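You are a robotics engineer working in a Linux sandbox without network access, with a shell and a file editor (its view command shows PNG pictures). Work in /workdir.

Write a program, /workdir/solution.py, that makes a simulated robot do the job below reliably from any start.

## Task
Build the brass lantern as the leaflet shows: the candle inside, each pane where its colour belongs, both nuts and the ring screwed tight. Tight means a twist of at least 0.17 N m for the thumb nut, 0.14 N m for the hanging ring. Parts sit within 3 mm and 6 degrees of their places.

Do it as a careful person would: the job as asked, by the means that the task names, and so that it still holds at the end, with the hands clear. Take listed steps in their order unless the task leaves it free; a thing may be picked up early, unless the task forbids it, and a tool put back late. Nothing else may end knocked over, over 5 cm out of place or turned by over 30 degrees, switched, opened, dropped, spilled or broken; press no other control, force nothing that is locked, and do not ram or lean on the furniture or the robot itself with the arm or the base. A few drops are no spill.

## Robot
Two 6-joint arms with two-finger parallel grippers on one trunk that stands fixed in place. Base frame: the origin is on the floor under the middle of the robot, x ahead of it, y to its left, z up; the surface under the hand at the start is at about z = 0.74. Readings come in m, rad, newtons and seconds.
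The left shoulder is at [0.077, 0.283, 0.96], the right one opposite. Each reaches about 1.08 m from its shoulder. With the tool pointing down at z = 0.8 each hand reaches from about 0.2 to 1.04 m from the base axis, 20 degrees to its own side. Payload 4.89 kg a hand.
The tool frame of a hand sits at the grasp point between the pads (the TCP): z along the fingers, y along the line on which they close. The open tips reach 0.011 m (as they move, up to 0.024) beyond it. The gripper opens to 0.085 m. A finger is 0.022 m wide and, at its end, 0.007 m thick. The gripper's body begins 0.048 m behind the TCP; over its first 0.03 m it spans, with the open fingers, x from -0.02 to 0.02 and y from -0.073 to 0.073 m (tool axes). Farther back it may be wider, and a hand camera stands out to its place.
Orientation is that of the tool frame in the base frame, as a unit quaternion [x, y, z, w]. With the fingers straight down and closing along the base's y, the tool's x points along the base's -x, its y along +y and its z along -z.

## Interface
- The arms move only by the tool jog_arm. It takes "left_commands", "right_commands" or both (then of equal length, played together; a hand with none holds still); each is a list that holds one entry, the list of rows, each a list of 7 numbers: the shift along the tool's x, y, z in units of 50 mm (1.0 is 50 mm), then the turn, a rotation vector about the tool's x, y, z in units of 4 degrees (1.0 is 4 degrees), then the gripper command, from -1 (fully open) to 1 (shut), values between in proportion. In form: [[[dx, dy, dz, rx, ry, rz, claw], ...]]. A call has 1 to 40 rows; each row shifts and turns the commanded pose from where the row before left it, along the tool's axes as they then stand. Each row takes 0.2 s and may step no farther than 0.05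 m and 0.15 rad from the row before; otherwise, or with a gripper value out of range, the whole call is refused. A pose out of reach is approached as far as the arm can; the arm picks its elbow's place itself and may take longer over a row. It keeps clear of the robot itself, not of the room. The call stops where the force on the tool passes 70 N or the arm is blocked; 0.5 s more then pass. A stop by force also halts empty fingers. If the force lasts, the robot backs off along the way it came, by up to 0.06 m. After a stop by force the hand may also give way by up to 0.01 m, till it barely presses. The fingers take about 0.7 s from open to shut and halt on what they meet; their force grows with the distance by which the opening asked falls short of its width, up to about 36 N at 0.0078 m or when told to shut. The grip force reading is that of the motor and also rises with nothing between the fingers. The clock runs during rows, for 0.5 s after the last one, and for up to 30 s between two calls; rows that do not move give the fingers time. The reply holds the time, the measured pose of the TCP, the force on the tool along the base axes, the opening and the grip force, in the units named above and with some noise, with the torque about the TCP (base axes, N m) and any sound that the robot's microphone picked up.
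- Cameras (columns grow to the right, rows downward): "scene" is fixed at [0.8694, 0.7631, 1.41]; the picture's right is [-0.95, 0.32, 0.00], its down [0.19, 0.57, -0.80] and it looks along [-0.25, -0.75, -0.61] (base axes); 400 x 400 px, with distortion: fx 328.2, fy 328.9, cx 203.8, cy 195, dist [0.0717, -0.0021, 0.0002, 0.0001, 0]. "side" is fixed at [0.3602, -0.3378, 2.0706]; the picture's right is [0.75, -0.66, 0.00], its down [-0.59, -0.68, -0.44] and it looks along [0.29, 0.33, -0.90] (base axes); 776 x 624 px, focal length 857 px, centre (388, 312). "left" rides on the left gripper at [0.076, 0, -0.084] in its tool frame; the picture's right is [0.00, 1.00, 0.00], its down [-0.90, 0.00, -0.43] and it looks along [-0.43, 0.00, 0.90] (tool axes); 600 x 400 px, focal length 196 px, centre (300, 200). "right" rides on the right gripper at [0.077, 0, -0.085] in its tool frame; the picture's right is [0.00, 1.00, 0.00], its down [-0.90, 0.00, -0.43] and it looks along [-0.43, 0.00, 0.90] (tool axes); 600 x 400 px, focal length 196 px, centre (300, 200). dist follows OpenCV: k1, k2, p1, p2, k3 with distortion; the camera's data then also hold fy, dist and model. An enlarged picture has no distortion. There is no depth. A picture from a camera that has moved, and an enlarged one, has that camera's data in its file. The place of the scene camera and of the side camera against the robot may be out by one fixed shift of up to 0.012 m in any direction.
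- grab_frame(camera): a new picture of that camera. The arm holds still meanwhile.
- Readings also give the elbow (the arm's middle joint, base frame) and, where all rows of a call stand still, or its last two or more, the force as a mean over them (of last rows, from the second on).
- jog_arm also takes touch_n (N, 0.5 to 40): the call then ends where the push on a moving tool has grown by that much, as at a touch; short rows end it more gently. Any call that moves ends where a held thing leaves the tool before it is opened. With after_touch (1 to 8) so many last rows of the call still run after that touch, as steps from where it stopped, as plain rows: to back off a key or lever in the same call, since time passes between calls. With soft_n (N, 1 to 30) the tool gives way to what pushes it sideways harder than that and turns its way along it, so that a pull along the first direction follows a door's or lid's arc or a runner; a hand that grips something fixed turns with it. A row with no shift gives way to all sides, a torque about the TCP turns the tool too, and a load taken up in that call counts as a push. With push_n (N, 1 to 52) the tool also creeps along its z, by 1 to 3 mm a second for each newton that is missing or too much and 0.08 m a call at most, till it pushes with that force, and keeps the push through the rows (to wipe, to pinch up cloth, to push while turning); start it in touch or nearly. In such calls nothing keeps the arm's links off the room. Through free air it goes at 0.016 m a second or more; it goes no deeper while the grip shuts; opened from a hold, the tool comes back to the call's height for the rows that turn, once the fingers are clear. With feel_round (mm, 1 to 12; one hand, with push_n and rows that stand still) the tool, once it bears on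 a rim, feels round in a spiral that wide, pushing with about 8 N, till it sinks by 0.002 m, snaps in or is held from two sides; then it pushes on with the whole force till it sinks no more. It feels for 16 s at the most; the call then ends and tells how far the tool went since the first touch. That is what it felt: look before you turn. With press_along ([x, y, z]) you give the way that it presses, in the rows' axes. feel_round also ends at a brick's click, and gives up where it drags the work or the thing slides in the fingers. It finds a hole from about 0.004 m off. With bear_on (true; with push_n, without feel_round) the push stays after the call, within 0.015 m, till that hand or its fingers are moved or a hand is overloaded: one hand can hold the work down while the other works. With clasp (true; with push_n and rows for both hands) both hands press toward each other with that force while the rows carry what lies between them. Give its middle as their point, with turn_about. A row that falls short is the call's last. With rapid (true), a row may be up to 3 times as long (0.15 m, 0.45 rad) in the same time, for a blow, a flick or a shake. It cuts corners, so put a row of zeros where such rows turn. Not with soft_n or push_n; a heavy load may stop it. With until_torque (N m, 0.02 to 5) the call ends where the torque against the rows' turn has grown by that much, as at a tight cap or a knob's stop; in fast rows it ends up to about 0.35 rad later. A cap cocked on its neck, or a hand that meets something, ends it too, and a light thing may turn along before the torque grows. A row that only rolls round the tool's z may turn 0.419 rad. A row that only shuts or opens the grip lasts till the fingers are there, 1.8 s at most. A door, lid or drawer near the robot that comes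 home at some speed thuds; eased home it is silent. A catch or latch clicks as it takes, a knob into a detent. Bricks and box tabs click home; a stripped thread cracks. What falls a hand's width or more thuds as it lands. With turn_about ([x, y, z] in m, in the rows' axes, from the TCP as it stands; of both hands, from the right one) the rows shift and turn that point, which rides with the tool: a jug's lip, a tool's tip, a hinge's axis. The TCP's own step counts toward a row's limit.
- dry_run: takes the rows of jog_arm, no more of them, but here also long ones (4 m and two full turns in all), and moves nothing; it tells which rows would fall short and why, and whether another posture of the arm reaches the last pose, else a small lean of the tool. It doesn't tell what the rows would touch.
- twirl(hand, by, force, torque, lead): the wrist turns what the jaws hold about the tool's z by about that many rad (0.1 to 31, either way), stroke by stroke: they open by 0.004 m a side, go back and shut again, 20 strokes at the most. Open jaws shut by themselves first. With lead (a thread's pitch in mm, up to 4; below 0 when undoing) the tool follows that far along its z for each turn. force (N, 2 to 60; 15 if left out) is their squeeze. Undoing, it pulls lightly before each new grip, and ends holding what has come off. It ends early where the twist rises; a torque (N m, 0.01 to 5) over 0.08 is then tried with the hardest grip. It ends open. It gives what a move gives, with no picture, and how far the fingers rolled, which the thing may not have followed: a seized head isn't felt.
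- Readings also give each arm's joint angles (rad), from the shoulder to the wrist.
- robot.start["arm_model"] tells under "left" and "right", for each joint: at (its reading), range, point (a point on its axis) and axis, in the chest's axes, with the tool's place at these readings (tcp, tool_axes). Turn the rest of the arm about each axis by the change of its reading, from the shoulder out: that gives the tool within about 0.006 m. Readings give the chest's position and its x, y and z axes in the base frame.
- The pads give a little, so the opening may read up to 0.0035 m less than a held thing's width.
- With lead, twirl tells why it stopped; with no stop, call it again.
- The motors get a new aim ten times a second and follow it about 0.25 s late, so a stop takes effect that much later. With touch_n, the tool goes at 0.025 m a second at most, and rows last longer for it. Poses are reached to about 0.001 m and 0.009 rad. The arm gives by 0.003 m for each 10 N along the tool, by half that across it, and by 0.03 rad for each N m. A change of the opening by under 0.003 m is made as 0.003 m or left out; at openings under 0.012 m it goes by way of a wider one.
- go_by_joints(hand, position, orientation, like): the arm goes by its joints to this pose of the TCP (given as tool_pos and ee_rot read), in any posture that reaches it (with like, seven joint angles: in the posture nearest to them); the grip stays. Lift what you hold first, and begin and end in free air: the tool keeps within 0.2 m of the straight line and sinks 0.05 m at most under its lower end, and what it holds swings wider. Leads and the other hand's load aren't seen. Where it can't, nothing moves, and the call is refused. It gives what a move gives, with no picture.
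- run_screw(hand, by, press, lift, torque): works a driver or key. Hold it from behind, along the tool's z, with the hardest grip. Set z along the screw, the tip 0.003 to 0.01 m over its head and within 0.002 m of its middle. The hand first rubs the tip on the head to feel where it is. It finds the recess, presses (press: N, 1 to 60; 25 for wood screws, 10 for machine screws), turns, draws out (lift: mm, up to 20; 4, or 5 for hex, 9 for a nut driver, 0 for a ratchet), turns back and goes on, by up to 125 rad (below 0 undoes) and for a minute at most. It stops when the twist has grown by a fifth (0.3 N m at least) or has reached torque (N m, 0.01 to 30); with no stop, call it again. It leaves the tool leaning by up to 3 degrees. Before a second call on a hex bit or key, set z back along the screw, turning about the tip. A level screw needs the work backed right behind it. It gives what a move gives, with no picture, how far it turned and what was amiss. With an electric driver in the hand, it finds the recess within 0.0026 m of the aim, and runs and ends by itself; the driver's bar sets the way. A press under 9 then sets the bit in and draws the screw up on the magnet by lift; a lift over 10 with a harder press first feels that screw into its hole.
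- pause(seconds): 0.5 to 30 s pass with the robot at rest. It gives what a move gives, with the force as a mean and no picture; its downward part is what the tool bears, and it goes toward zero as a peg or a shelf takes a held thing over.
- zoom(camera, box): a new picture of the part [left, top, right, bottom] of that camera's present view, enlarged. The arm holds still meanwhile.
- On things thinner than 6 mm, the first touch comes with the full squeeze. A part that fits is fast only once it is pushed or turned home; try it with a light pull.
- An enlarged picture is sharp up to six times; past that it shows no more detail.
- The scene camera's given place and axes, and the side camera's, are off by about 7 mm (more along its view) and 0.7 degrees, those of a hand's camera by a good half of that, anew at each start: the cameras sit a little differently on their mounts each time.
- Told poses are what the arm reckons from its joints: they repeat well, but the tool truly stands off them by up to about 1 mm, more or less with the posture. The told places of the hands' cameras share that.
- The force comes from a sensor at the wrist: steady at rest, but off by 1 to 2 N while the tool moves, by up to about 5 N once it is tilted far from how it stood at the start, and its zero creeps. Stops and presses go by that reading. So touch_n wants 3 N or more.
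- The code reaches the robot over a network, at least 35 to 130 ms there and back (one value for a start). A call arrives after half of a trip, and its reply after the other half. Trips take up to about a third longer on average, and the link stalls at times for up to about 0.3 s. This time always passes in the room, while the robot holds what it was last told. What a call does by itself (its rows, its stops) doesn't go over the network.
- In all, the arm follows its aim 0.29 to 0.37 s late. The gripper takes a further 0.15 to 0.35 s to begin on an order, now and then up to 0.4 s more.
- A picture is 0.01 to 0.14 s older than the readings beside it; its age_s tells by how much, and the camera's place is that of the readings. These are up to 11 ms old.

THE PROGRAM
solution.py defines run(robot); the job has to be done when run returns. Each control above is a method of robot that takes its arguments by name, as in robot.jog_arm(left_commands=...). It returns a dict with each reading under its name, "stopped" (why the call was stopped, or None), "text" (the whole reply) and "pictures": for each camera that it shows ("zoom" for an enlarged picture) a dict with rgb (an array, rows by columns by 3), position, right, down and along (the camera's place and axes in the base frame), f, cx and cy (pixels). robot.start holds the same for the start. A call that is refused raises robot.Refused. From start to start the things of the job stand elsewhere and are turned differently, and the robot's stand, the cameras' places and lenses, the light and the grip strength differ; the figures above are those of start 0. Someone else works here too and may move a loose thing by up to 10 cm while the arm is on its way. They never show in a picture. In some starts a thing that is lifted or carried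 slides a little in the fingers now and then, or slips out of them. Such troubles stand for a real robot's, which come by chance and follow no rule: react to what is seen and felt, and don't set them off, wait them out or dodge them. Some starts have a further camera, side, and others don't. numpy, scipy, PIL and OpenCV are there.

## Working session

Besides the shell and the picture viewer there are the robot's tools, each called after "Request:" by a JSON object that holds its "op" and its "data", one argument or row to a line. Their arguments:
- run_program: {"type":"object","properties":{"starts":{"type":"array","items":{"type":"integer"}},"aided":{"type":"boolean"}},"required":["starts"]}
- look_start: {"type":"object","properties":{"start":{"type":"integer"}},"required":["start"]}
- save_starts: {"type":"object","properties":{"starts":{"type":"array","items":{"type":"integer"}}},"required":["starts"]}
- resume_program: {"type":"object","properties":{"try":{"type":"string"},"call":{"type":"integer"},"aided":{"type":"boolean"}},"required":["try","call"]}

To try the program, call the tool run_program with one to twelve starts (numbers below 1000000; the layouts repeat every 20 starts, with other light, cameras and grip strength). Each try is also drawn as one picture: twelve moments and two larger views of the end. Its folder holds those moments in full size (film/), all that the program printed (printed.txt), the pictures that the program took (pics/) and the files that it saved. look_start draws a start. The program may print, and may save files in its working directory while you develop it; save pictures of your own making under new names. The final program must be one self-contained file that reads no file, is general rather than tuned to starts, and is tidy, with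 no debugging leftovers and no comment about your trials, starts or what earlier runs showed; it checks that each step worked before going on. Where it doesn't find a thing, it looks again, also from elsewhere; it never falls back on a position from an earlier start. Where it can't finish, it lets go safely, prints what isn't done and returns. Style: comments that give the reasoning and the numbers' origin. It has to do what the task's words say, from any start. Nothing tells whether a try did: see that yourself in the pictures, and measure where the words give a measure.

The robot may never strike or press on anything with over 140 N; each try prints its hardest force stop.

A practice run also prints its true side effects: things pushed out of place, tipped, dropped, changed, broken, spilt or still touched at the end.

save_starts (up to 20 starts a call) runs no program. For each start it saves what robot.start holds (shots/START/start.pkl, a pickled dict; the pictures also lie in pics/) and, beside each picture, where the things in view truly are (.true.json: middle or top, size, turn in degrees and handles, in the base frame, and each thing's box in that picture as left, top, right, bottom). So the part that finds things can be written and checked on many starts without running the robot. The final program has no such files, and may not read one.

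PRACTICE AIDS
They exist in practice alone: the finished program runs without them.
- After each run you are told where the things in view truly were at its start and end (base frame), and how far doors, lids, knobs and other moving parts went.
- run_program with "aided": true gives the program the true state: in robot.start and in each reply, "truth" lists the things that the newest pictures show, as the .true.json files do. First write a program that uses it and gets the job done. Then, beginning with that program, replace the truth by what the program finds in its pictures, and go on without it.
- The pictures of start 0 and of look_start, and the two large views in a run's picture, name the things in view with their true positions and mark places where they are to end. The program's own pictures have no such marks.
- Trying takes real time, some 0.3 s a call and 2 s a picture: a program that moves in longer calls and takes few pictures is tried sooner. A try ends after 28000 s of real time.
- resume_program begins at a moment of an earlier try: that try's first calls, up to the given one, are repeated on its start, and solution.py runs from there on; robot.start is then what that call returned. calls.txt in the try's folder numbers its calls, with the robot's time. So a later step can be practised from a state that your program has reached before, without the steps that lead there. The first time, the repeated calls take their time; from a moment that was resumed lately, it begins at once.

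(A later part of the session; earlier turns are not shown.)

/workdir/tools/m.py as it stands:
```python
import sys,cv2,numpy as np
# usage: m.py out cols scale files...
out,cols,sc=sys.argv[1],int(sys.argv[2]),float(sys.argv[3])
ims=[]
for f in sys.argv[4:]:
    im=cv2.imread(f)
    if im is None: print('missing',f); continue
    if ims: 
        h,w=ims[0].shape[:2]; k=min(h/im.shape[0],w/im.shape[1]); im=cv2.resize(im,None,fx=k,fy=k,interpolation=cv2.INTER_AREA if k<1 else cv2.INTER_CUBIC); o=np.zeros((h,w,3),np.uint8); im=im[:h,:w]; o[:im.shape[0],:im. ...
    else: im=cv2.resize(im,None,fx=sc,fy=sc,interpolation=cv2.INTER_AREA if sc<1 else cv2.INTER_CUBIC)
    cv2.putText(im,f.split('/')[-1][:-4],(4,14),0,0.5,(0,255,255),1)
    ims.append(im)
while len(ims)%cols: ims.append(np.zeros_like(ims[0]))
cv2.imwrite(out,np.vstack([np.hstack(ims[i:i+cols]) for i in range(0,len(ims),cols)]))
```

```bash
cd /workdir/runs/009_start12; grep -v "^left_\|^right_\|^chest" printed.txt | cut -c1-260 | head -75; python3 ../../tools/m.py ../../v/a.png 3 0.6 001*.jpg 002*.jpg 003*.jpg 004*.jpg 005*.jpg 006*.jpg
```

```text
    [1] twirl l  {'hand': 'left', 'by': 31.0, 'lead': 1.0, 'torque': 0.22} t=588.3 p=[693.7 -32.7 914. ] F=[ 0.1 -0.6  0.5] T=[ 0.07  0.02 -0.01] w=37.7 ff=0.0 q7=-2.583
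       >> fingers rolled: 15.882
       >> strokes: 6
time: 588.3
fingers rolled: 15.882
strokes: 6
[{'name': 'lantern frame', 'centre': [0.691, 0.047, 0.814], 'size': [0.176, 0.135, 0.148], 'yaw': -88.0, 'tilt': 0, 'foot_top_z': [0.74, 0.888]}, {'name': 'thumb nut', 'centre': [0.693, -0.033, 0.893], 'size': [0.025, 0.025, 0.03], 'yaw': 87.0, 'tilt': 0, 'foo
    [3] twirl l  {'hand': 'left', 'by': 31.0, 'lead': 1.0, 'torque': 0.22} t=647.3 p=[693.5 -33.2 912.8] F=[0.3 0.1 0.1] T=[-0.03  0.05 -0.03] w=37.7 ff=0.1 q7=-0.276 STOP the twist at the wrist rose to the torque asked for
       >> fingers rolled: 9.791
       >> strokes: 6
       >> stopped: the twist at the wrist rose to the torque asked for
time: 647.3
fingers rolled: 9.791
strokes: 6
stopped: the twist at the wrist rose to the torque asked for
[{'name': 'lantern frame', 'centre': [0.691, 0.047, 0.814], 'size': [0.176, 0.135, 0.148], 'yaw': -88.0, 'tilt': 0, 'foot_top_z': [0.74, 0.888]}, {'name': 'thumb nut', 'centre': [0.693, -0.033, 0.892], 'size': [0.025, 0.025, 0.03], 'yaw': -143.0, 'tilt': 0, 'f
    [5] jog_arm l 1  t=649.0 p=[693.5 -33.2 912.9] F=[0.8 1.2 0.9] T=[-0.02  0.11  0.08] w=24.8 ff=37.9 q7=-0.276
    [6] jog_arm l 4  t=650.5 p=[693.5 -33.2 912.9] F=[-0.4  0.   0.6] T=[-0.26  0.2   0.11] w=24.8 ff=38.5 q7=-0.283
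    [7] jog_arm l 4  t=652.1 p=[693.5 -33.2 912.9] F=[0.6 1.2 0.8] T=[-0.18  0.19  0.2 ] w=24.8 ff=38.1 q7=-0.297
    [8] jog_arm l 4  t=653.6 p=[693.5 -33.2 912.9] F=[0.8 1.1 0.1] T=[0.02 0.03 0.19] w=24.8 ff=37.2 q7=-0.311
    [9] jog_arm l 4  t=655.1 p=[693.5 -33.2 912.9] F=[ 0.6 -1.4  0. ] T=[0.15 0.   0.15] w=24.8 ff=37.7 q7=-0.328
    [10] jog_arm l 4  t=656.9 p=[693.4 -33.2 912.9] F=[ 0.3 -1.2  0. ] T=[ 0.15 -0.01  0.18] w=24.8 ff=37.6 q7=-0.342
    [11] jog_arm l 4  t=658.4 p=[693.4 -33.2 912.8] F=[0.4 0.4 0.5] T=[-0.24  0.27  0.17] w=24.8 ff=37.4 q7=-0.354
    [12] jog_arm l 4  t=659.9 p=[693.4 -33.2 912.8] F=[-0.4 -0.1  1.1] T=[-0.21  0.16  0.22] w=24.8 ff=37.9 q7=-0.37
    [13] jog_arm l 4  t=661.5 p=[693.4 -33.2 912.8] F=[-0.2  0.4  1.1] T=[-0.23  0.21  0.19] w=24.8 ff=38.0 q7=-0.386
    [14] jog_arm l 1  t=662.8 p=[693.4 -33.2 912.8] F=[0.2 0.  0.2] T=[-0.02  0.03 -0.03] w=40.7 ff=0.2 q7=-0.396
    [15] jog_arm l 22  t=668.0 p=[ 418.7  519.7 1099.8] F=[ 0.3 -0.8  0.4] T=[0.09 0.04 0.01] w=40.7 ff=0.0 q7=-0.635
    [16] jog_arm r 17  t=672.1 p=[ 419.8 -520.6 1100.2] F=[-0.1  0.1  0. ] T=[-0.02 -0.03  0.  ] w=84.8 ff=0.1 q7=-0.639
    [17] jog_arm r 1  t=673.6 p=[ 419.9 -520.6 1100.2] F=[0.  0.  0.2] T=[-0.02 -0.01  0.  ] w=50.0 ff=0.0 q7=-0.639
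    [18] jog_arm r 21  t=678.5 p=[ 719.2 -107.   817.9] F=[ 2.9 -6.   4.3] T=[ 0.74  0.32 -0.05] w=50.0 ff=1.3 q7=-0.169
locate 003_ring moved [0.19 0.58 0.11] [ 0.   -0.05  0.02] q 0.87
    [20] jog_arm r 1  t=679.8 p=[ 719.  -106.7  800.8] F=[  1.4 -11.5   9.9] T=[1.47 0.25 0.11] w=50.4 ff=2.3 q7=-0.175
    [21] jog_arm r 9 {'touch_n': 4} t=681.0 p=[ 719.8 -107.5  796.5] F=[ 0.  -3.7 -2.9] T=[ 0.18 -0.04  0.06] w=49.6 ff=0.1 q7=-0.176 STOP stopped in row 3 (right hand): the force on the tool changed by as much as was asked; the commanded pose now lies on the 
touch stopped in row 3 (right hand): the force on the tool changed by as much as was asked; the commanded pose now lies on the row's line, as far along as the tool got
    [23] jog_arm r 1  t=682.9 p=[ 719.4 -107.3  797.9] F=[-0.5  0.1 -0.3] T=[-0.02 -0.07  0.  ] w=0.0 ff=30.6 q7=-0.176
    [24] jog_arm r 4  t=684.4 p=[ 719.3 -107.3  827.8] F=[ 0.3 -0.2 -0.9] T=[ 0.02  0.03 -0.01] w=0.0 ff=30.8 q7=-0.176
    [25] jog_arm r 8  t=686.7 p=[ 719.5 -107.2 1041. ] F=[-0.1 -0.1 -0.6] T=[ 0.01 -0.02  0.  ] w=0.0 ff=30.0 q7=-0.176
[-0.35  0.03 -0.19] [-0.26 -1.1   0.58]
A [ 501.37  -55.78 1109.4 ] [-97.75  94.91  48.12] (np.float64(0.08600670777672231), 0.46402988761685593, np.float64(1.4817473746099128))
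B [ 500.     14.99 1111.3 ] [  0.   161.09 -80.32] (np.float64(-0.17052470473204812), 0.4625857008447765, np.float64(0.2786835018102242))
    [27] jog_arm r 17  t=691.0 p=[ 501.3 -155.7 1109.7] F=[-0.5 -1.1 -0.6] T=[ 0.18 -0.05 -0.04] w=0.0 ff=30.1 q7=-1.84
    [28] jog_arm r 5  t=692.7 p=[ 500.6  -56.  1109.4] F=[-0.6 -1.8 -0.6] T=[ 0.22 -0.07 -0.05] w=0.0 ff=29.4 q7=-1.48
    [29] jog_arm l 1  t=693.9 p=[ 418.8  519.6 1099.8] F=[ 0.1 -0.2 -0.3] T=[0.02 0.02 0.  ] w=29.5 ff=0.0 q7=-0.635
    [30] jog_arm l 13  t=697.2 p=[ 499.3  134.2 1200.6] F=[ 0.6 -0.3 -2. ] T=[-0.2   0.07  0.03] w=29.5 ff=0.0 q7=-0.148
    [31] jog_arm l 5  t=698.9 p=[ 500.    54.7 1140.4] F=[ 0.3 -0.4 -1.5] T=[-0.14  0.04  0.09] w=29.5 ff=0.1 q7=0.15
meet [ 0.44  0.25 -0.28] [-0.01  0.09  0.78] -0.015279883772733175
    [34] jog_arm l 7  t=701.4 p=[ 499.7   15.2 1110.5] F=[ 1.3 -0.5 -1.4] T=[-0.12  0.15 -0.04] w=29.5 ff=0.1 q7=0.284
meet [ 0.97 -0.88  0.96] [-1.81 -1.23 -0.78] 0.028787450936561824
    [37] jog_arm l 1  t=703.0 p=[ 499.7   15.2 1110.6] F=[ 0.7 -0.4 -1.3] T=[-0.13  0.1   0.02] w=0.0 ff=30.4 q7=0.284
    [38] jog_arm r 1  t=704.7 p=[ 500.7  -56.2 1109.4] F=[-0.8 -1.6 -0.5] T=[ 0.2  -0.09 -0.08] w=50.0 ff=0.0 q7=-1.48
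    [39] jog_arm l 6  t=706.7 p=[ 499.5   79.3 1158.7] F=[ 0.7 -1.1 -1.3] T=[-0.06  0.06  0.  ] w=0.0 ff=30.8 q7=0.058
    [40] jog_arm r 5  t=708.4 p=[ 503.  -119.2 1158.8] F=[-0.8 -1.  -0.8] T=[ 0.17 -0.07 -0.08] w=50.0 ff=0.1 q7=-1.707
    [41] jog_arm r 20  t=713.1 p=[ 420.1 -521.4 1099.9] F=[-0.4 -0.2 -0.1] T=[ 0.03 -0.07  0.  ] w=50.0 ff=0.0 q7=-0.641
    [42] jog_arm l 16  t=717.1 p=[ 548.9 -118.4  793. ] F=[-0.2 -0.5  0.6] T=[ 0.06 -0.02  0.01] w=0.0 ff=30.9 q7=0.663
[ 1.11 -0.48  6.97] [ 0.12 -0.11 -0.02]
    [44] jog_arm l 8 {'touch_n': 4.0} t=719.6 p=[ 549.6 -117.8  777.5] F=[ 0.6 -0.5  0.5] T=[0.05 0.11 0.02] w=0.0 ff=30.7 q7=0.663
False
    [45] jog_arm l 1  t=720.9 p=[ 549.6 -117.8  777.4] F=[ 0.8 -0.2  0.8] T=[0.02 0.12 0.02] w=30.0 ff=0.0 q7=0.663
    [46] jog_arm l 4  t=722.5 p=[ 549.6 -118.   827.9] F=[ 0.6 -0.5  0.6] T=[0.04 0.1  0.  ] w=30.0 ff=0.2 q7=0.663
    [47] jog_arm l 1  t=723.4 p=[ 549.6 -118.   827.8] F=[ 0.8 -0.8  0.2] T=[ 0.09  0.12 -0.02] w=30.0 ff=0.0 q7=0.663
    [48] jog_arm l 15  t=727.2 p=[ 551.3 -119.7  826.6] F=[-0.2 -0.2  0.5] T=[ 0.01 -0.01  0.  ] w=30.0 ff=0.2 q7=0.651
locate 011_ring2 moved [-8.  4.  0.] [0. 0. 6.] q -0.0
    [50] jog_arm l 1  t=728.5 p=[ 558.3 -124.1  806.1] F=[ 0.6 -0.3  0.3] T=[0.02 0.09 0.  ] w=30.0 ff=0.1 q7=0.754
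    [51] jog_arm l 9 {'touch_n': 4} t=731.0 p=[ 558.2 -124.3  775.7] F=[0.4 0.2 0.1] T=[-0.05  0.07  0.01] w=30.0 ff=0.1 q7=0.754
touch None
    [53] jog_arm l 1  t=732.4 p=[ 558.2 -124.3  775.7] F=[0.3 0.1 0.1] T=[-0.04  0.05  0.01] w=0.0 ff=30.7 q7=0.754
    [54] jog_arm l 4  t=734.0 p=[ 558.  -124.2  806.2] F=[0.4 0.2 0.3] T=[-0.05  0.05 -0.03] w=0.0 ff=30.2 q7=0.754
    [55] jog_arm l 8  t=736.3 p=[ 559.4 -123.2 1038.9] F=[ 0.6  0.6 -0.2] T=[-0.1   0.1  -0.02] w=0.0 ff=30.1 q7=0.752
    [56] jog_arm l 4  t=737.9 p=[ 559.4 -122.9 1079.4] F=[0.1 0.3 0.5] T=[-0.05  0.02 -0.02] w=0.0 ff=30.1 q7=0.752
watch 105.00000000000001 [ 643.9  -127.78 1153.62] [-88.27 115.03  32.13]
    [57] jog_arm r 1  t=739.4 p=[ 420.2 -521.2 1099.9] F=[-0.8 -0.4 -0.3] T=[ 0.05 -0.12  0.01] w=85.3 ff=0.0 q7=-0.641
    [58] jog_arm r 17  t=743.5 p=[ 642.5 -139.  1158.2] F=[-12.5 -37.7   6.3] T=[1.1  0.1  2.35] w=85.5 ff=1.6 q7=-1.339
    [59] jog_arm l 16  t=747.5 p=[692.7  48.8 995.5] F=[0.4 0.  0.4] T=[-0.02  0.07  0.  ] w=0.0 ff=30.2 q7=-1.203
frame [0. 0. 0.] [0. 0. 0.] q 0.0
watch [ 0.05  0.08 -0.01] [0.01 0.   0.08] q 0.88
```

View /workdir/v/a.png

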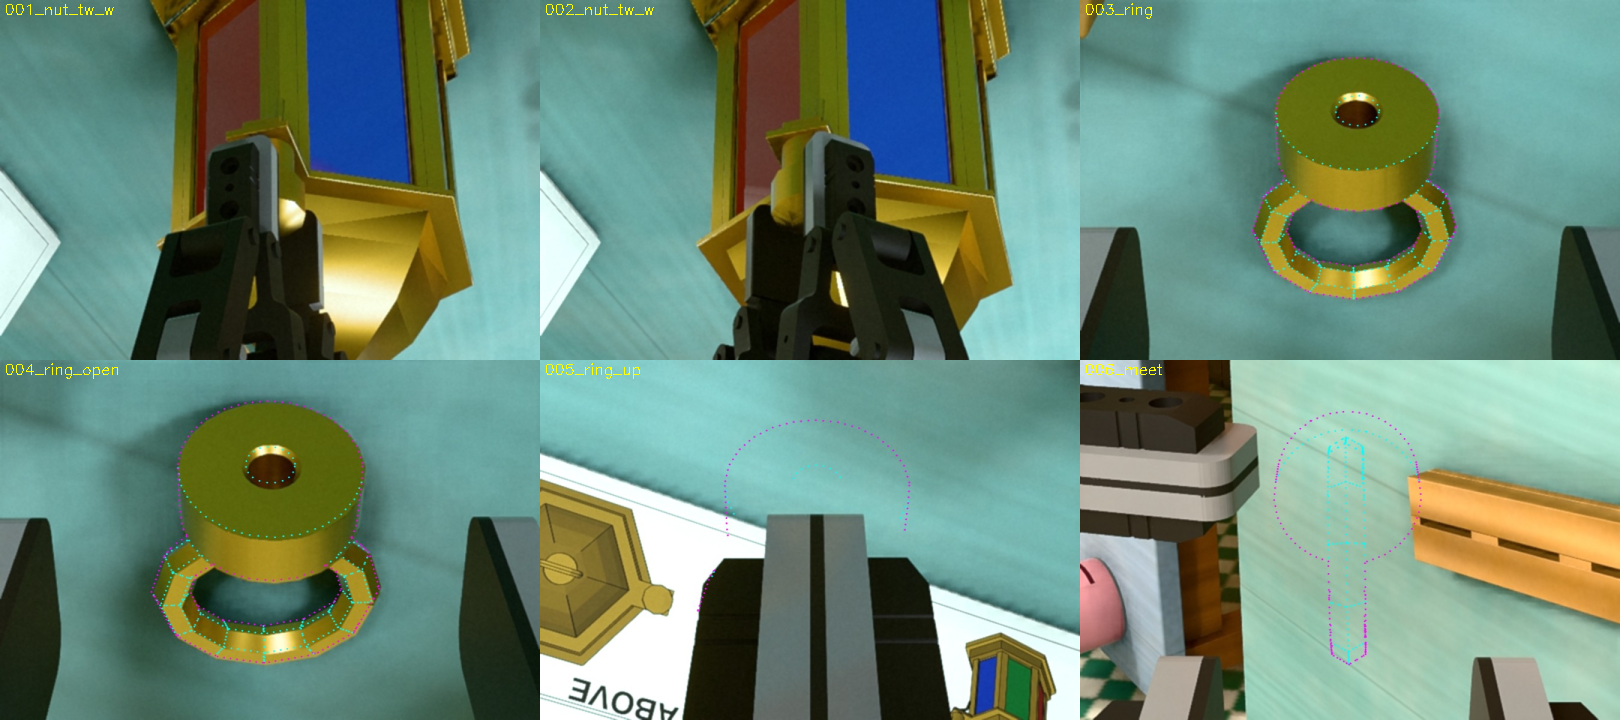

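```bash
cd /workdir; wc -l src/*; cat src/a_geom.py src/b_parts.py
```

```text
  158 src/a_geom.py
  103 src/b_parts.py
  163 src/c_vision.py
  154 src/d_hand.py
   25 src/x1.py
   26 src/x2.py
   39 src/x3.py
   74 src/x_base.py
  102 src/y1.py
  108 src/y2.py
   45 src/z_dev.py
  997 total
import numpy as np
import cv2
from scipy.spatial.transform import Rotation

MM = 0.001
UP = np.array([0.0, 0.0, 1.0])


# ---------------------------------------------------------------- poses (4 x 4 matrices)

def pose(p=(0, 0, 0), rotvec=(0, 0, 0)):
    T = np.eye(4)
    T[:3, :3] = cv2.Rodrigues(np.asarray(rotvec, float))[0]
    T[:3, 3] = p
    return T


def flat(x, y, z, yaw=0.0):
    """An upright pose."""
    return pose((x, y, z), (0, 0, yaw))


def inv(T):
    out = np.eye(4)
    out[:3, :3] = T[:3, :3].T
    out[:3, 3] = -T[:3, :3].T @ T[:3, 3]
    return out


def apply(T, points):
    return np.asarray(points, float) @ T[:3, :3].T + T[:3, 3]


def shifted(T, by):
    """The pose moved along the base axes."""
    return pose(by) @ T


def rotvec(T):
    return Rotation.from_matrix(T[:3, :3]).as_rotvec()


def yaw_of(T):
    return np.arctan2(T[1, 0], T[0, 0])


def wrap(angle, period=2 * np.pi):
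    return (angle + period / 2) % period - period / 2


def norm(v):
    return float(np.linalg.norm(v))


def unit(v):
    return v / np.maximum(np.linalg.norm(v, axis=-1, keepdims=True), 1e-12)


# ---------------------------------------------------------------- shapes

class Solid:
    """A convex body between two outlines of equally many corners (given in mm)."""

    def __init__(self, lower, upper, smooth=False, drawn=True):
        n = len(lower)
        self.corners = np.vstack([lower, upper]).astype(float) * MM
        nxt = np.roll(np.arange(n), -1)
        faces = [[i, j, j + n, i + n] for i, j in enumerate(nxt)]
        faces += [list(range(n)), list(range(n, 2 * n))]
        middle = self.corners.mean(0)
        normals = []
        for face in faces:
            v = self.corners[face] - self.corners[face].mean(0)
            normal = unit(np.cross(v, np.roll(v, -1, 0)).sum(0))
            normals.append(normal * np.sign(normal @ (self.corners[face[0]] - middle)))
        self.normals = np.array(normals)
        self.offsets = np.array([self.corners[f].mean(0) @ m for f, m in zip(faces, normals)])
        # An edge: its two corners, its two faces, and whether it shows only as an outline.
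        self.edges = []
        for i, j in enumerate(nxt if drawn else ()):
            self.edges += [(i, j, i, n, 0), (i + n, j + n, i, n + 1, 0), (j, j + n, i, j, smooth)]

    def crossed(self, eye, rays, reach, shrink):
        """Which of the rays from the eye enter the body before `reach` times their length."""
        along = rays @ self.normals.T
        gap = self.offsets - shrink - self.normals @ eye
        t = gap / np.where(np.abs(along) < 1e-12, 1e-12, along)
        enter = np.where(along < 0, t, 0).max(1)
        leave = np.where(along >= 0, t, reach).min(1)
        return enter < np.minimum(leave, reach)


def polygon(radius, n, phase=0.0):
    a = phase + np.arange(n) * 2 * np.pi / n
    return radius * np.c_[np.cos(a), np.sin(a)]


def prism(outline, z0, z1, top=None, **kw):
    top = outline if top is None else top
    return Solid(np.c_[outline, np.full(len(outline), z0)], np.c_[top, np.full(len(top), z1)], **kw)


def cylinder(radius, z0, z1, at=(0, 0), n=24, top_radius=None):
    return prism(polygon(radius, n) + at, z0, z1, polygon(top_radius or radius, n) + at, smooth=True)


def rectangle(x0, x1, y0, y1):
    return np.array([[x0, y0], [x1, y0], [x1, y1], [x0, y1]], float)


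def turned(outline, degrees):
    c, s = np.cos(np.radians(degrees)), np.sin(np.radians(degrees))
    return np.asarray(outline, float) @ np.array([[c, s], [-s, c]])


class Shape:
    """Solids, and closed lines on their faces (holes, borders) as (corners in mm, face normal)."""

    def __init__(self, solids, lines=()):
        self.solids = solids
        rows = [(*s.corners[a], *s.corners[b], *s.normals[f], *s.normals[g], smooth)
                for s in solids for a, b, f, g, smooth in s.edges]
        for corners, normal in lines:
            c = np.asarray(corners, float) * MM
            rows += [(*a, *b, *normal, *normal, 0) for a, b in zip(c, np.roll(c, -1, 0))]
        rows = np.array(rows, float).reshape(-1, 13)
        self.start, self.end, self.face_a, self.face_b = np.split(rows[:, :12], 4, axis=1)
        self.smooth = rows[:, 12] > 0
        self.corners = np.vstack([s.corners for s in solids])
        self.middle = (self.corners.min(0) + self.corners.max(0)) / 2

    def crossed(self, eye, points, reach=1.0, shrink=0.15 * MM):
        out = np.zeros(len(points), bool)
        for solid in self.solids:
            out |= solid.crossed(eye, points - eye, reach, shrink)
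        return out

    def samples(self, eye, spacing):
        """Points on the edges seen from the eye: edge number, share of its length, and whether
        the background lies beside the point."""
        to_eye = eye - self.start
        front_a = (self.face_a * to_eye).sum(1) > 0
        front_b = (self.face_b * to_eye).sum(1) > 0
        outline = front_a != front_b
        length = np.linalg.norm(self.end - self.start, axis=1) * (outline | (front_a & ~self.smooth))
        marks = np.arange(spacing / 2, length.sum(), spacing)
        ends = np.cumsum(length)
        edge = np.searchsorted(ends, marks)
        share = 1 - (ends[edge] - marks) / length[edge]
        seen = ~self.crossed(eye, self.point(edge, share))
        edge, share = edge[seen], share[seen]
        points = self.point(edge, share)
        outward = unit(np.cross((self.end - self.start)[edge], points - eye))
        outward *= np.where((outward * (self.face_a + self.face_b)[edge]).sum(1) < 0, -1, 1)[:, None]
        return edge, share, outline[edge] & ~self.crossed(eye, points + 0.6 * MM * outward, 10.0, 0.0)

    def point(self, edge, share):
        return self.start[edge] + share[:, None] * (self.end - self.start)[edge]


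# ---------------------------------------------------------------- the parts
# Sizes in mm, measured in enlarged pictures. Each origin is the middle of the underside.

TABLE = 0.74
DECK = 24 * MM          # the frame's floor, on which the panes and the candle stand
EAVES = 134 * MM        # the top of the posts and brackets, on which the roof lies
STUD_OUT = 80 * MM      # the two studs stand this far out on the frame's x axis
STUD_TOP = 148 * MM
SLOT_OUT = 50.25 * MM   # the middle of the grooves, from the frame's axis
PANE_HEIGHT = 108 * MM
RACK_FLOOR = 8 * MM
ROOF_KNOB = 74 * MM     # the top of the roof's knob, on which the ring ends
ROOF_TOP = 82 * MM
EAR = 3.2 * MM          # thickness of the roof's ears, on which the nuts end
HOOP_MIDDLE = 29.15 * MM


def hexagon(apothem):
    return polygon(apothem / np.cos(np.pi / 6), 6)


def circle(radius, z, at=(0, 0), n=16):
    return np.c_[polygon(radius, n) + at, np.full(n, z)]


def frame_shape():
    solids = [prism(hexagon(67.4), 0, 8), prism(hexagon(60.4), 8, 24), cylinder(21, 24, 36)]
    # A post is a core with two lips on either side; the groove between them is 5.3 wide.
    half = turned([[54.8, -24.6], [45.7, -24.6]], 30)
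    core = np.vstack([hexagon(54.8)[0], half, (half * [1, -1])[::-1]])
    lips = [turned(rectangle(a, a + 1.9, -24.6, -20.6), 30) for a in (45.7, 52.9)]
    for k in range(0, 360, 60):
        solids += [prism(turned(o, k), 24, 133.6) for o in [core] + lips + [o * [1, -1] for o in lips]]
    for k in (0, 180):
        at = turned([80, 0], k)
        solids += [prism(turned(rectangle(61.5, 88, -6.9, 6.9), k), 130, 134),
                   cylinder(3, 134, 147.2, at, 12), cylinder(3, 147.2, 148, at, 12, 2.2)]
    return Shape(solids, [(circle(19, 36, n=24), UP)])


def roof_shape():
    solids = [prism(hexagon(58.8), 0, 3.2), cylinder(12, 53.4, 74), cylinder(3, 74, 82, n=12)]
    solids += [prism(turned(rectangle(60, 91, -10.7, 10.7), k), 0, 3.2) for k in (0, 180)]
    dome = [(56.2, 3.2), (50.2, 16.7), (38.1, 34.5), (14, 55.4)]
    solids += [prism(polygon(r0, 6), z0, z1, polygon(r1, 6)) for (r0, z0), (r1, z1) in zip(dome, dome[1:])]
    return Shape(solids, [(circle(3.6, 3.2, (x, 0)), UP) for x in (80, -80)])


def ring_shape():
    """A round boss under a twelve-sided hoop that stands in the xz plane."""
    tube = polygon(3.05, 6)

    def section(k):
        out, a = 15.1 + tube[:, 0], k * np.pi / 6
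        return np.c_[out * np.cos(a), tube[:, 1], HOOP_MIDDLE / MM + out * np.sin(a)]

    return Shape([cylinder(13, 0, 9.3)] + [Solid(section(k), section(k + 1)) for k in range(12)],
                 [(circle(3.5, 0), -UP)])


def pane_shape():
    glass = rectangle(-20.5, 20.5, 3.5, 104.5)
    return Shape([prism(rectangle(-24, 24, -2, 2), 0, 108)],
                 [(np.c_[glass[:, 0], np.full(4, 2 * s), glass[:, 1]], (0, s, 0)) for s in (1, -1)])


FRAME = frame_shape()
ROOF = roof_shape()
RING = ring_shape()
PANE = pane_shape()
CANDLE = Shape([cylinder(17, 0, 69.6, n=32)])
NUT = Shape([cylinder(9, 0, 14.3), prism(polygon(12.6, 10), 14.3, 26.5),
             prism(polygon(12.1, 10), 26.5, 30, polygon(5, 10), drawn=False)])
RACK = Shape([prism(rectangle(-110, 110, -30, 30), 0, 26)])


# ---------------------------------------------------------------- the gripper, in the tool frame

def fingertip(width):
    """How far the tips stand beyond the TCP: they swing on links of 57 mm."""
    swing = np.arcsin(np.clip((width / MM / 2 - 5.5) / 57.15, -1, 1))
    return (24 - 57.15 * (1 - np.cos(swing))) * MM


def gripper_shape(width, margin=0.0):
    """Fingers, links and body at this opening, each grown by the margin (mm)."""
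    half, tip, m = width / MM / 2, fingertip(width) / MM, margin
    solids = [cylinder(38 + m, -240, -48 + m, n=12),
              prism(rectangle(-60 - m, -30, -25, 25), -130, -70 + m)]
    for side in ([1, 1], [1, -1]):
        def slab(x, y0, y1):
            return rectangle(-x - m, x + m, y0 - m, y1 + m) * side
        knuckle = slab(14, half + 1, half + 32)
        solids += [prism(slab(11, half, half + 13), tip - 37.5, tip + m, slab(11, half, half + 7.5)),
                   prism(knuckle, tip - 52, tip - 36 + m, slab(14, half + 1, half + 16)),
                   prism(slab(14, 20, 60 + 0.3 * half), -78, tip - 52, knuckle),
                   prism(slab(20, 6, 20), -78, tip - 37 + m, slab(20, half + 1, half + 14))]
    return Shape(solids)


CAMERA_BOX = Shape([prism(rectangle(62, 103, -16, 16), -116, -73), prism(rectangle(30, 62, -8, 8), -125, -95)])
```

```bash
cd /workdir; cat src/c_vision.py src/d_hand.py
```

```text
# ---------------------------------------------------------------- pictures

def told_mount(side):
    """Where a hand camera is said to sit in the tool frame (it looks back at the fingers by 25.47 degrees)."""
    s, c = np.sin(np.radians(25.47)), np.cos(np.radians(25.47))
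    T = pose((76.7 * MM, 0, {"left": -85.15, "right": -85.87}[side] * MM))
    T[:3, :3] = [[0, -c, -s], [1, 0, 0], [0, -s, c]]
    return T


class View:
    """A picture of a hand camera, with the pose of the tool that took it."""

    def __init__(self, picture, hand):
        u, _, v = np.linalg.svd(np.array([picture[k] for k in ("right", "down", "along")], float).T)
        told = pose(picture["position"])
        told[:3, :3] = u @ v
        self.tool = told @ inv(told_mount(hand.side))
        self.hand = hand
        self.gripper = gripper_shape(hand.width, 1.0)
        self.f = picture["f"]
        self.centre = np.array([picture["cx"], picture["cy"]]) - 0.5
        self.image = cv2.GaussianBlur(picture["rgb"].astype("f4"), (0, 0), 0.7)
        self.size = np.array(self.image.shape[1::-1])

    @property
    def camera(self):
        return self.tool @ self.hand.mount

    def project(self, points):
        p = apply(inv(self.camera), points)
        return p[..., :2] / np.maximum(p[..., 2:], 1e-3) * self.f + self.centre

    def shows(self, uv, border=1):
        return ((uv > border) & (uv < self.size - 1 - border)).all(-1)

    def pixel(self, point):
        """The width that one pixel covers at this point."""
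        return max(apply(inv(self.camera), point)[2], 0.02) / self.f

    def hidden(self, points, others=()):
        """Which points lie behind the gripper or behind others, given as (shape, pose)."""
        out = np.zeros(len(points), bool)
        for shape, T in [(self.gripper, self.tool), *others]:
            out |= shape.crossed(apply(inv(T), self.camera[:3, 3]), apply(inv(T), points))
        return out

    def edges(self, shape, T, others=(), spacing=6):
        """The edges that should show if the shape stood at T, as points some pixels apart:
        their places in the shape, their normals in the picture, and which lie on the outline."""
        step = max(spacing * self.pixel(apply(T, shape.middle)), 0.5 * MM)
        edge, share, outer = shape.samples(apply(inv(T), self.camera[:3, 3]), step)
        local = shape.point(edge, share)
        uv = self.project(apply(T, local))
        ahead = self.project(apply(T, local + 1e-4 * unit((shape.end - shape.start)[edge])))
        keep = self.shows(uv, 5) & ~self.hidden(apply(T, local), others)
        return local[keep], (unit(ahead - uv)[:, ::-1] * [1, -1])[keep], outer[keep]

    def grain(self, blur):
        """The direction of the edge at each pixel as a vector of twice its angle: of length near 1
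        on a clear edge and 0 on plain ground. Hue counts more than brightness, which shadows change."""
        log = np.log(self.image + 12)
        tones = np.dstack([log[..., 0] - log[..., 1], log[..., 2] - log[..., 1], 0.6 * log[..., 1]])
        tones = cv2.GaussianBlur(tones, (0, 0), max(0.6 * blur, 0.5))
        gx, gy = (cv2.Sobel(tones, cv2.CV_32F, dx, 1 - dx) / 8 for dx in (1, 0))
        parts = [(gx * gx - gy * gy).sum(2), 2 * (gx * gy).sum(2), (gx * gx + gy * gy).sum(2)]
        parts = cv2.GaussianBlur(np.dstack(parts), (0, 0), max(0.5 * blur, 0.5))
        faint = 0.04 / (1 + 0.6 * blur)
        return parts[..., :2] / (parts[..., 2:] + faint ** 2)

    def agreement(self, grain, uv, normals):
        """1 where the picture has an edge with this normal at uv, 0 on plain ground, -1 across an edge."""
        at = np.clip(np.rint(uv).astype(int), 0, self.size - 1)
        doubled = np.c_[normals[:, 0] ** 2 - normals[:, 1] ** 2, 2 * normals[:, 0] * normals[:, 1]]
        return (grain[at[..., 1], at[..., 0]] * doubled).sum(-1) * self.shows(uv)

    def nearest_edges(self, uv, normals, reach):
        """How far along its normal the best edge near each point lies (pixels), and its strength."""
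        steps = np.arange(-reach - 1, reach + 1.01, 0.5)
        line = uv[:, None] + steps[:, None] * normals[:, None]
        profile = 0
        for aside in (-1.5, 0, 1.5):
            at = (line + aside * (normals[:, ::-1] * [1, -1])[:, None]).astype("f4")
            profile = profile + cv2.remap(self.image, at[..., 0], at[..., 1], cv2.INTER_CUBIC) / 3
        slope, steps = np.linalg.norm(profile[:, 2:] - profile[:, :-2], axis=2), steps[1:-1]
        before, peak, after = slope[:, :-2], slope[:, 1:-1], slope[:, 2:]
        score = peak * (peak >= before) * (peak >= after) * np.exp(-(steps[1:-1] / reach) ** 2)
        i, k = np.arange(len(uv)), score.argmax(1)
        bend = np.minimum(before - 2 * peak + after, -1e-6)[i, k]
        return steps[k + 1] + 0.25 * (before - after)[i, k] / bend, score[i, k]


def grid(span, step, axes):
    """Shifts on a grid of this half width, along the given directions."""
    line = np.arange(-int(span / step), int(span / step) + 1) * step
    return np.stack(np.meshgrid(*[line] * len(axes)), -1).reshape(-1, len(axes)) @ np.asarray(axes, float)


def weights(outer):
    """Edges within the outline are often faint on plain brass, so they count less."""
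    return np.where(outer, 1.0, 0.4)


def match(views, shape, guesses, span, axes=np.eye(3)[:2], others=()):
    """The guess, shifted by up to span along the axes, whose edges agree best with the pictures."""
    step = span / 10
    shifts = grid(span, step, axes)
    middle = apply(guesses[0], shape.middle)
    grains = [v.grain(max(1.0, step / v.pixel(middle))) for v in views]
    best = (-np.inf, guesses[0])
    for T in guesses:
        total, count = np.zeros(len(shifts)), 1e-9
        for view, grain in zip(views, grains):
            local, normals, outer = view.edges(shape, T, others, 8)
            uv = view.project(apply(T, local) + shifts[:, None])
            total += view.agreement(grain, uv, normals) @ weights(outer)
            count += weights(outer).sum()
        if total.max() / count > best[0]:
            best = (total.max() / count, shifted(T, shifts[total.argmax()]))
    return best[1]


def fit(views, shape, T, slack, pivot=None, others=(), reaches=(7, 4, 3, 2, 2)):
    """Draws the shape's edges onto those of the pictures. slack tells how far (mm, degrees) it may
    shift along and turn about the axes of the pivot, by default the base axes through its middle."""
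    pivot = pose(apply(T, shape.middle)) if pivot is None else pivot
    scale = np.maximum(slack, 1e-6) * np.repeat([MM, np.radians(1)], 3)

    def moved(x):
        return pivot @ pose(*np.split(x * scale, 2)) @ inv(pivot) @ T

    x = np.zeros(6)
    for reach in reaches:
        rows = []
        for view in views:
            local, normals, outer = view.edges(shape, moved(x), others)
            if len(local):
                uv = view.project(apply(moved(x), local))
                off, strength = view.nearest_edges(uv, normals, reach)
                slopes = [((view.project(apply(moved(x + 1e-3 * e), local)) - uv) * normals).sum(1) / 1e-3
                          for e in np.eye(6)]
                rows.append(np.c_[np.transpose(slopes), off, weights(outer) * (strength > 3)])
        if not rows:
            break
        rows = np.vstack(rows)
        J, off, dx = rows[:, :6], rows[:, 6], np.zeros(6)
        for _ in range(10):
            # Neighbouring points share their errors, so each counts as if it were 2 pixels uncertain.
            w = rows[:, 7] / (1 + ((J @ dx - off) / (0.35 * reach)) ** 2) ** 2 / 4
            dx = np.linalg.solve(J.T @ (J * w[:, None]) + np.eye(6), J.T @ (w * off) - x)
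        x = x + dx
    return moved(x)


def likeness(views, shape, T, others=()):
    """How well the outline is borne out: about 0.8 for a thing that is there, under 0.3 for none."""
    scores = []
    for view in views:
        local, normals, outer = view.edges(shape, T, others)
        scores += list(view.agreement(view.grain(1.0), view.project(apply(T, local)), normals)[outer])
    return np.sum(scores) / max(len(scores), 15)


# ---------------------------------------------------------------- the arms

DOWN = pose(rotvec=(0, np.pi, 0))
FULL_OPEN = 0.085
STRETCH = 0.803     # of the 0.817 m that upper arm and forearm span when straight
ROLL = 2.95         # the last joint ends at 3.05 rad
CRUISE = 1.04       # with the TCP this high, a pane in the fingers clears the frame by 6 cm


class Trouble(Exception):
    """A step did not work."""


def hanging(p, yaw=0.0, lean=0.0):
    """The fingers pointing down, leaning about the line on which they close. At yaw 0 the camera
    is on the robot's side."""
    return flat(*p, yaw) @ DOWN @ pose(rotvec=(0, lean, 0))


class Hand:
    def __init__(self, robot, side):
        self.robot, self.side = robot, side
        self.sign = 1 if side == "left" else -1
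        self.base = np.array([0.06, 0.42 * self.sign, 0.96])    # where the first two axes meet
        self.mount = told_mount(side)
        self.claw = -1.0
        self.thing = None       # what the fingers hold
        self.held = None        # its pose in the tool frame
        self.note(robot.start)
        self.aim = self.pose    # the commanded pose, from which rows count

    def note(self, reply):
        self.pose = pose(reply[self.side + "_tool_pos"], Rotation.from_quat(reply[self.side + "_ee_rot"]).as_rotvec())
        self.force = np.array(reply[self.side + "_contact_force"])
        self.torque = np.array(reply[self.side + "_torque"])
        self.width = reply[self.side + "_gripper_width"]
        return reply

    # ---- reach (lengths from the robot's arm model)

    def posture(self, T):
        """For this pose of the tool: the arm's bearing, the span of upper arm and forearm, the last joint."""
        z = T[:3, 2]
        wrist = T[:3, 3] - 0.242 * z - self.base
        bearing = np.arctan2(wrist[1], wrist[0]) + self.sign * np.arcsin(min(0.134 / norm(wrist[:2]), 1))
        across = np.array([-np.sin(bearing), np.cos(bearing), 0])
        outward = unit(np.cross(z, across))
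        span = wrist - 0.1 * outward + self.sign * 0.134 * across
        return bearing, norm(span), np.arctan2(-T[:3, 1] @ outward, -T[:3, 0] @ outward)

    def reaches(self, T):
        _, span, roll = self.posture(T)
        return 0.3 < span <= STRETCH and abs(roll) <= ROLL

    def drawn_in(self, T):
        """The pose, brought as much nearer to the shoulder as reach asks."""
        while self.posture(T)[1] > STRETCH:
            T = shifted(T, 0.003 * unit((self.base - T[:3, 3]) * [1, 1, 0]))
        return T

    def way_up(self, T):
        """Poses from T up to cruising height, as straight as reach allows."""
        rise = CRUISE - T[2, 3]
        steps = int(np.ceil(rise / 0.04))
        return [T] + [self.drawn_in(shifted(T, UP * rise * (i + 1) / steps)) for i in range(steps)]

    # ---- motion

    def between(self, A, B, step, turn=0.14):
        """Poses from A to B. Lean and yaw change evenly, the yaw the way round that the wrist allows."""
        ends = []
        for T in (A, B):
            axis = np.cross(-UP, T[:3, 2])
            lean = unit(axis) * np.arctan2(norm(axis), -T[2, 2])
            bearing = self.posture(T)[0]
            yaw = bearing + wrap(yaw_of(pose(rotvec=-lean) @ T @ DOWN) - bearing)
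            ends.append(np.r_[T[:3, 3], lean, yaw])
        change = ends[1] - ends[0]
        n = int(np.ceil(max(norm(change[:3]) / step, (norm(change[3:6]) + abs(change[6])) / turn, 1e-6)))
        states = [ends[0] + change * (i + 1) / n for i in range(n)]
        return [pose(s[:3], s[3:6]) @ flat(0, 0, 0, s[6]) @ DOWN for s in states]

    def play(self, poses, **options):
        """Runs through the poses, one a row. Tells why it stopped, or None."""
        for first in range(0, len(poses), 40):
            rows = []
            for T in poses[first:first + 40]:
                step = inv(self.aim) @ T
                rows.append([*map(float, step[:3, 3] / 0.05), *map(float, np.degrees(rotvec(step)) / 4), self.claw])
                self.aim = T
            reply = self.note(self.robot.jog_arm(**{self.side + "_commands": [rows]}, **options))
            stopped = reply["stopped"] or ("out of reach" if "short by" in reply["text"] else None)
            if stopped or "push_n" in options or "soft_n" in options:
                self.aim = self.pose
            if stopped:
                return stopped
        return None

    def move(self, *goals, step=0.04, rest=2, **options):
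        """Goes through the goals and rests for some rows, since the arm follows its aim late."""
        poses = [self.aim]
        for goal in goals:
            poses += self.between(poses[-1], goal, step)
        return self.play(poses[1:] + poses[-1:] * rest, **options)

    def go(self, *goals, **options):
        """A move through free air, which must not be stopped."""
        stopped = self.move(*goals, **options)
        if stopped:
            raise Trouble(f"the {self.side} hand was stopped: {stopped}")

    def travel(self, goal):
        """Up to cruising height, across, and down to the goal."""
        self.go(*self.way_up(self.aim)[1:], *self.way_up(goal)[::-1])

    def lower(self, depth, step=0.002, touch=4.0):
        """Feels its way straight down. Tells whether it touched anything."""
        return self.move(shifted(self.aim, -depth * UP), step=step, rest=0, touch_n=touch) is not None

    def park(self):
        """Out of the other arm's way, over the near edge of the table."""
        place = hanging((0.42, 0.52 * self.sign, 1.1))
        if norm((place - self.aim)[:3, 3]) > 0.02:
            self.travel(place)

    def open(self, width):
        self.claw = float(np.clip(1 - 2 * width / FULL_OPEN, -1, 1))
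        self.play([self.aim])

    def shut(self):
        self.open(0.0)

    # ---- the hand's camera

    def look(self, points=None):
        """A picture, enlarged so that these points just fit in (it is sharp up to six times)."""
        if points is None:
            picture = self.robot.grab_frame(camera=self.side)["pictures"][self.side]
        else:
            p = apply(inv(self.aim @ self.mount), points)
            uv = 196 * p[:, :2] / np.maximum(p[:, 2:], 0.02) + [300, 200]
            low, high = uv.min(0) - 8, uv.max(0) + 8
            half = np.clip(np.ceil(((high - low) / [6, 4]).max()), 17, 100) * np.array([3, 2])
            middle = np.clip(np.rint((low + high) / 2), half, [600, 400] - half)
            box = [int(c) for c in (*(middle - half), *(middle + half))]
            picture = self.robot.zoom(camera=self.side, box=box)["pictures"]["zoom"]
        view = View(picture, self)
        # The picture tells the tool's pose more finely than the joint readings. The arm ends each move
        # some 0.4 mm off its aim, now this way, now that, so half of the difference is taken as lasting.
        off = inv(self.aim) @ view.tool
        self.aim = self.aim @ pose(off[:3, 3] / 2, rotvec(off) / 2)
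        return view
```

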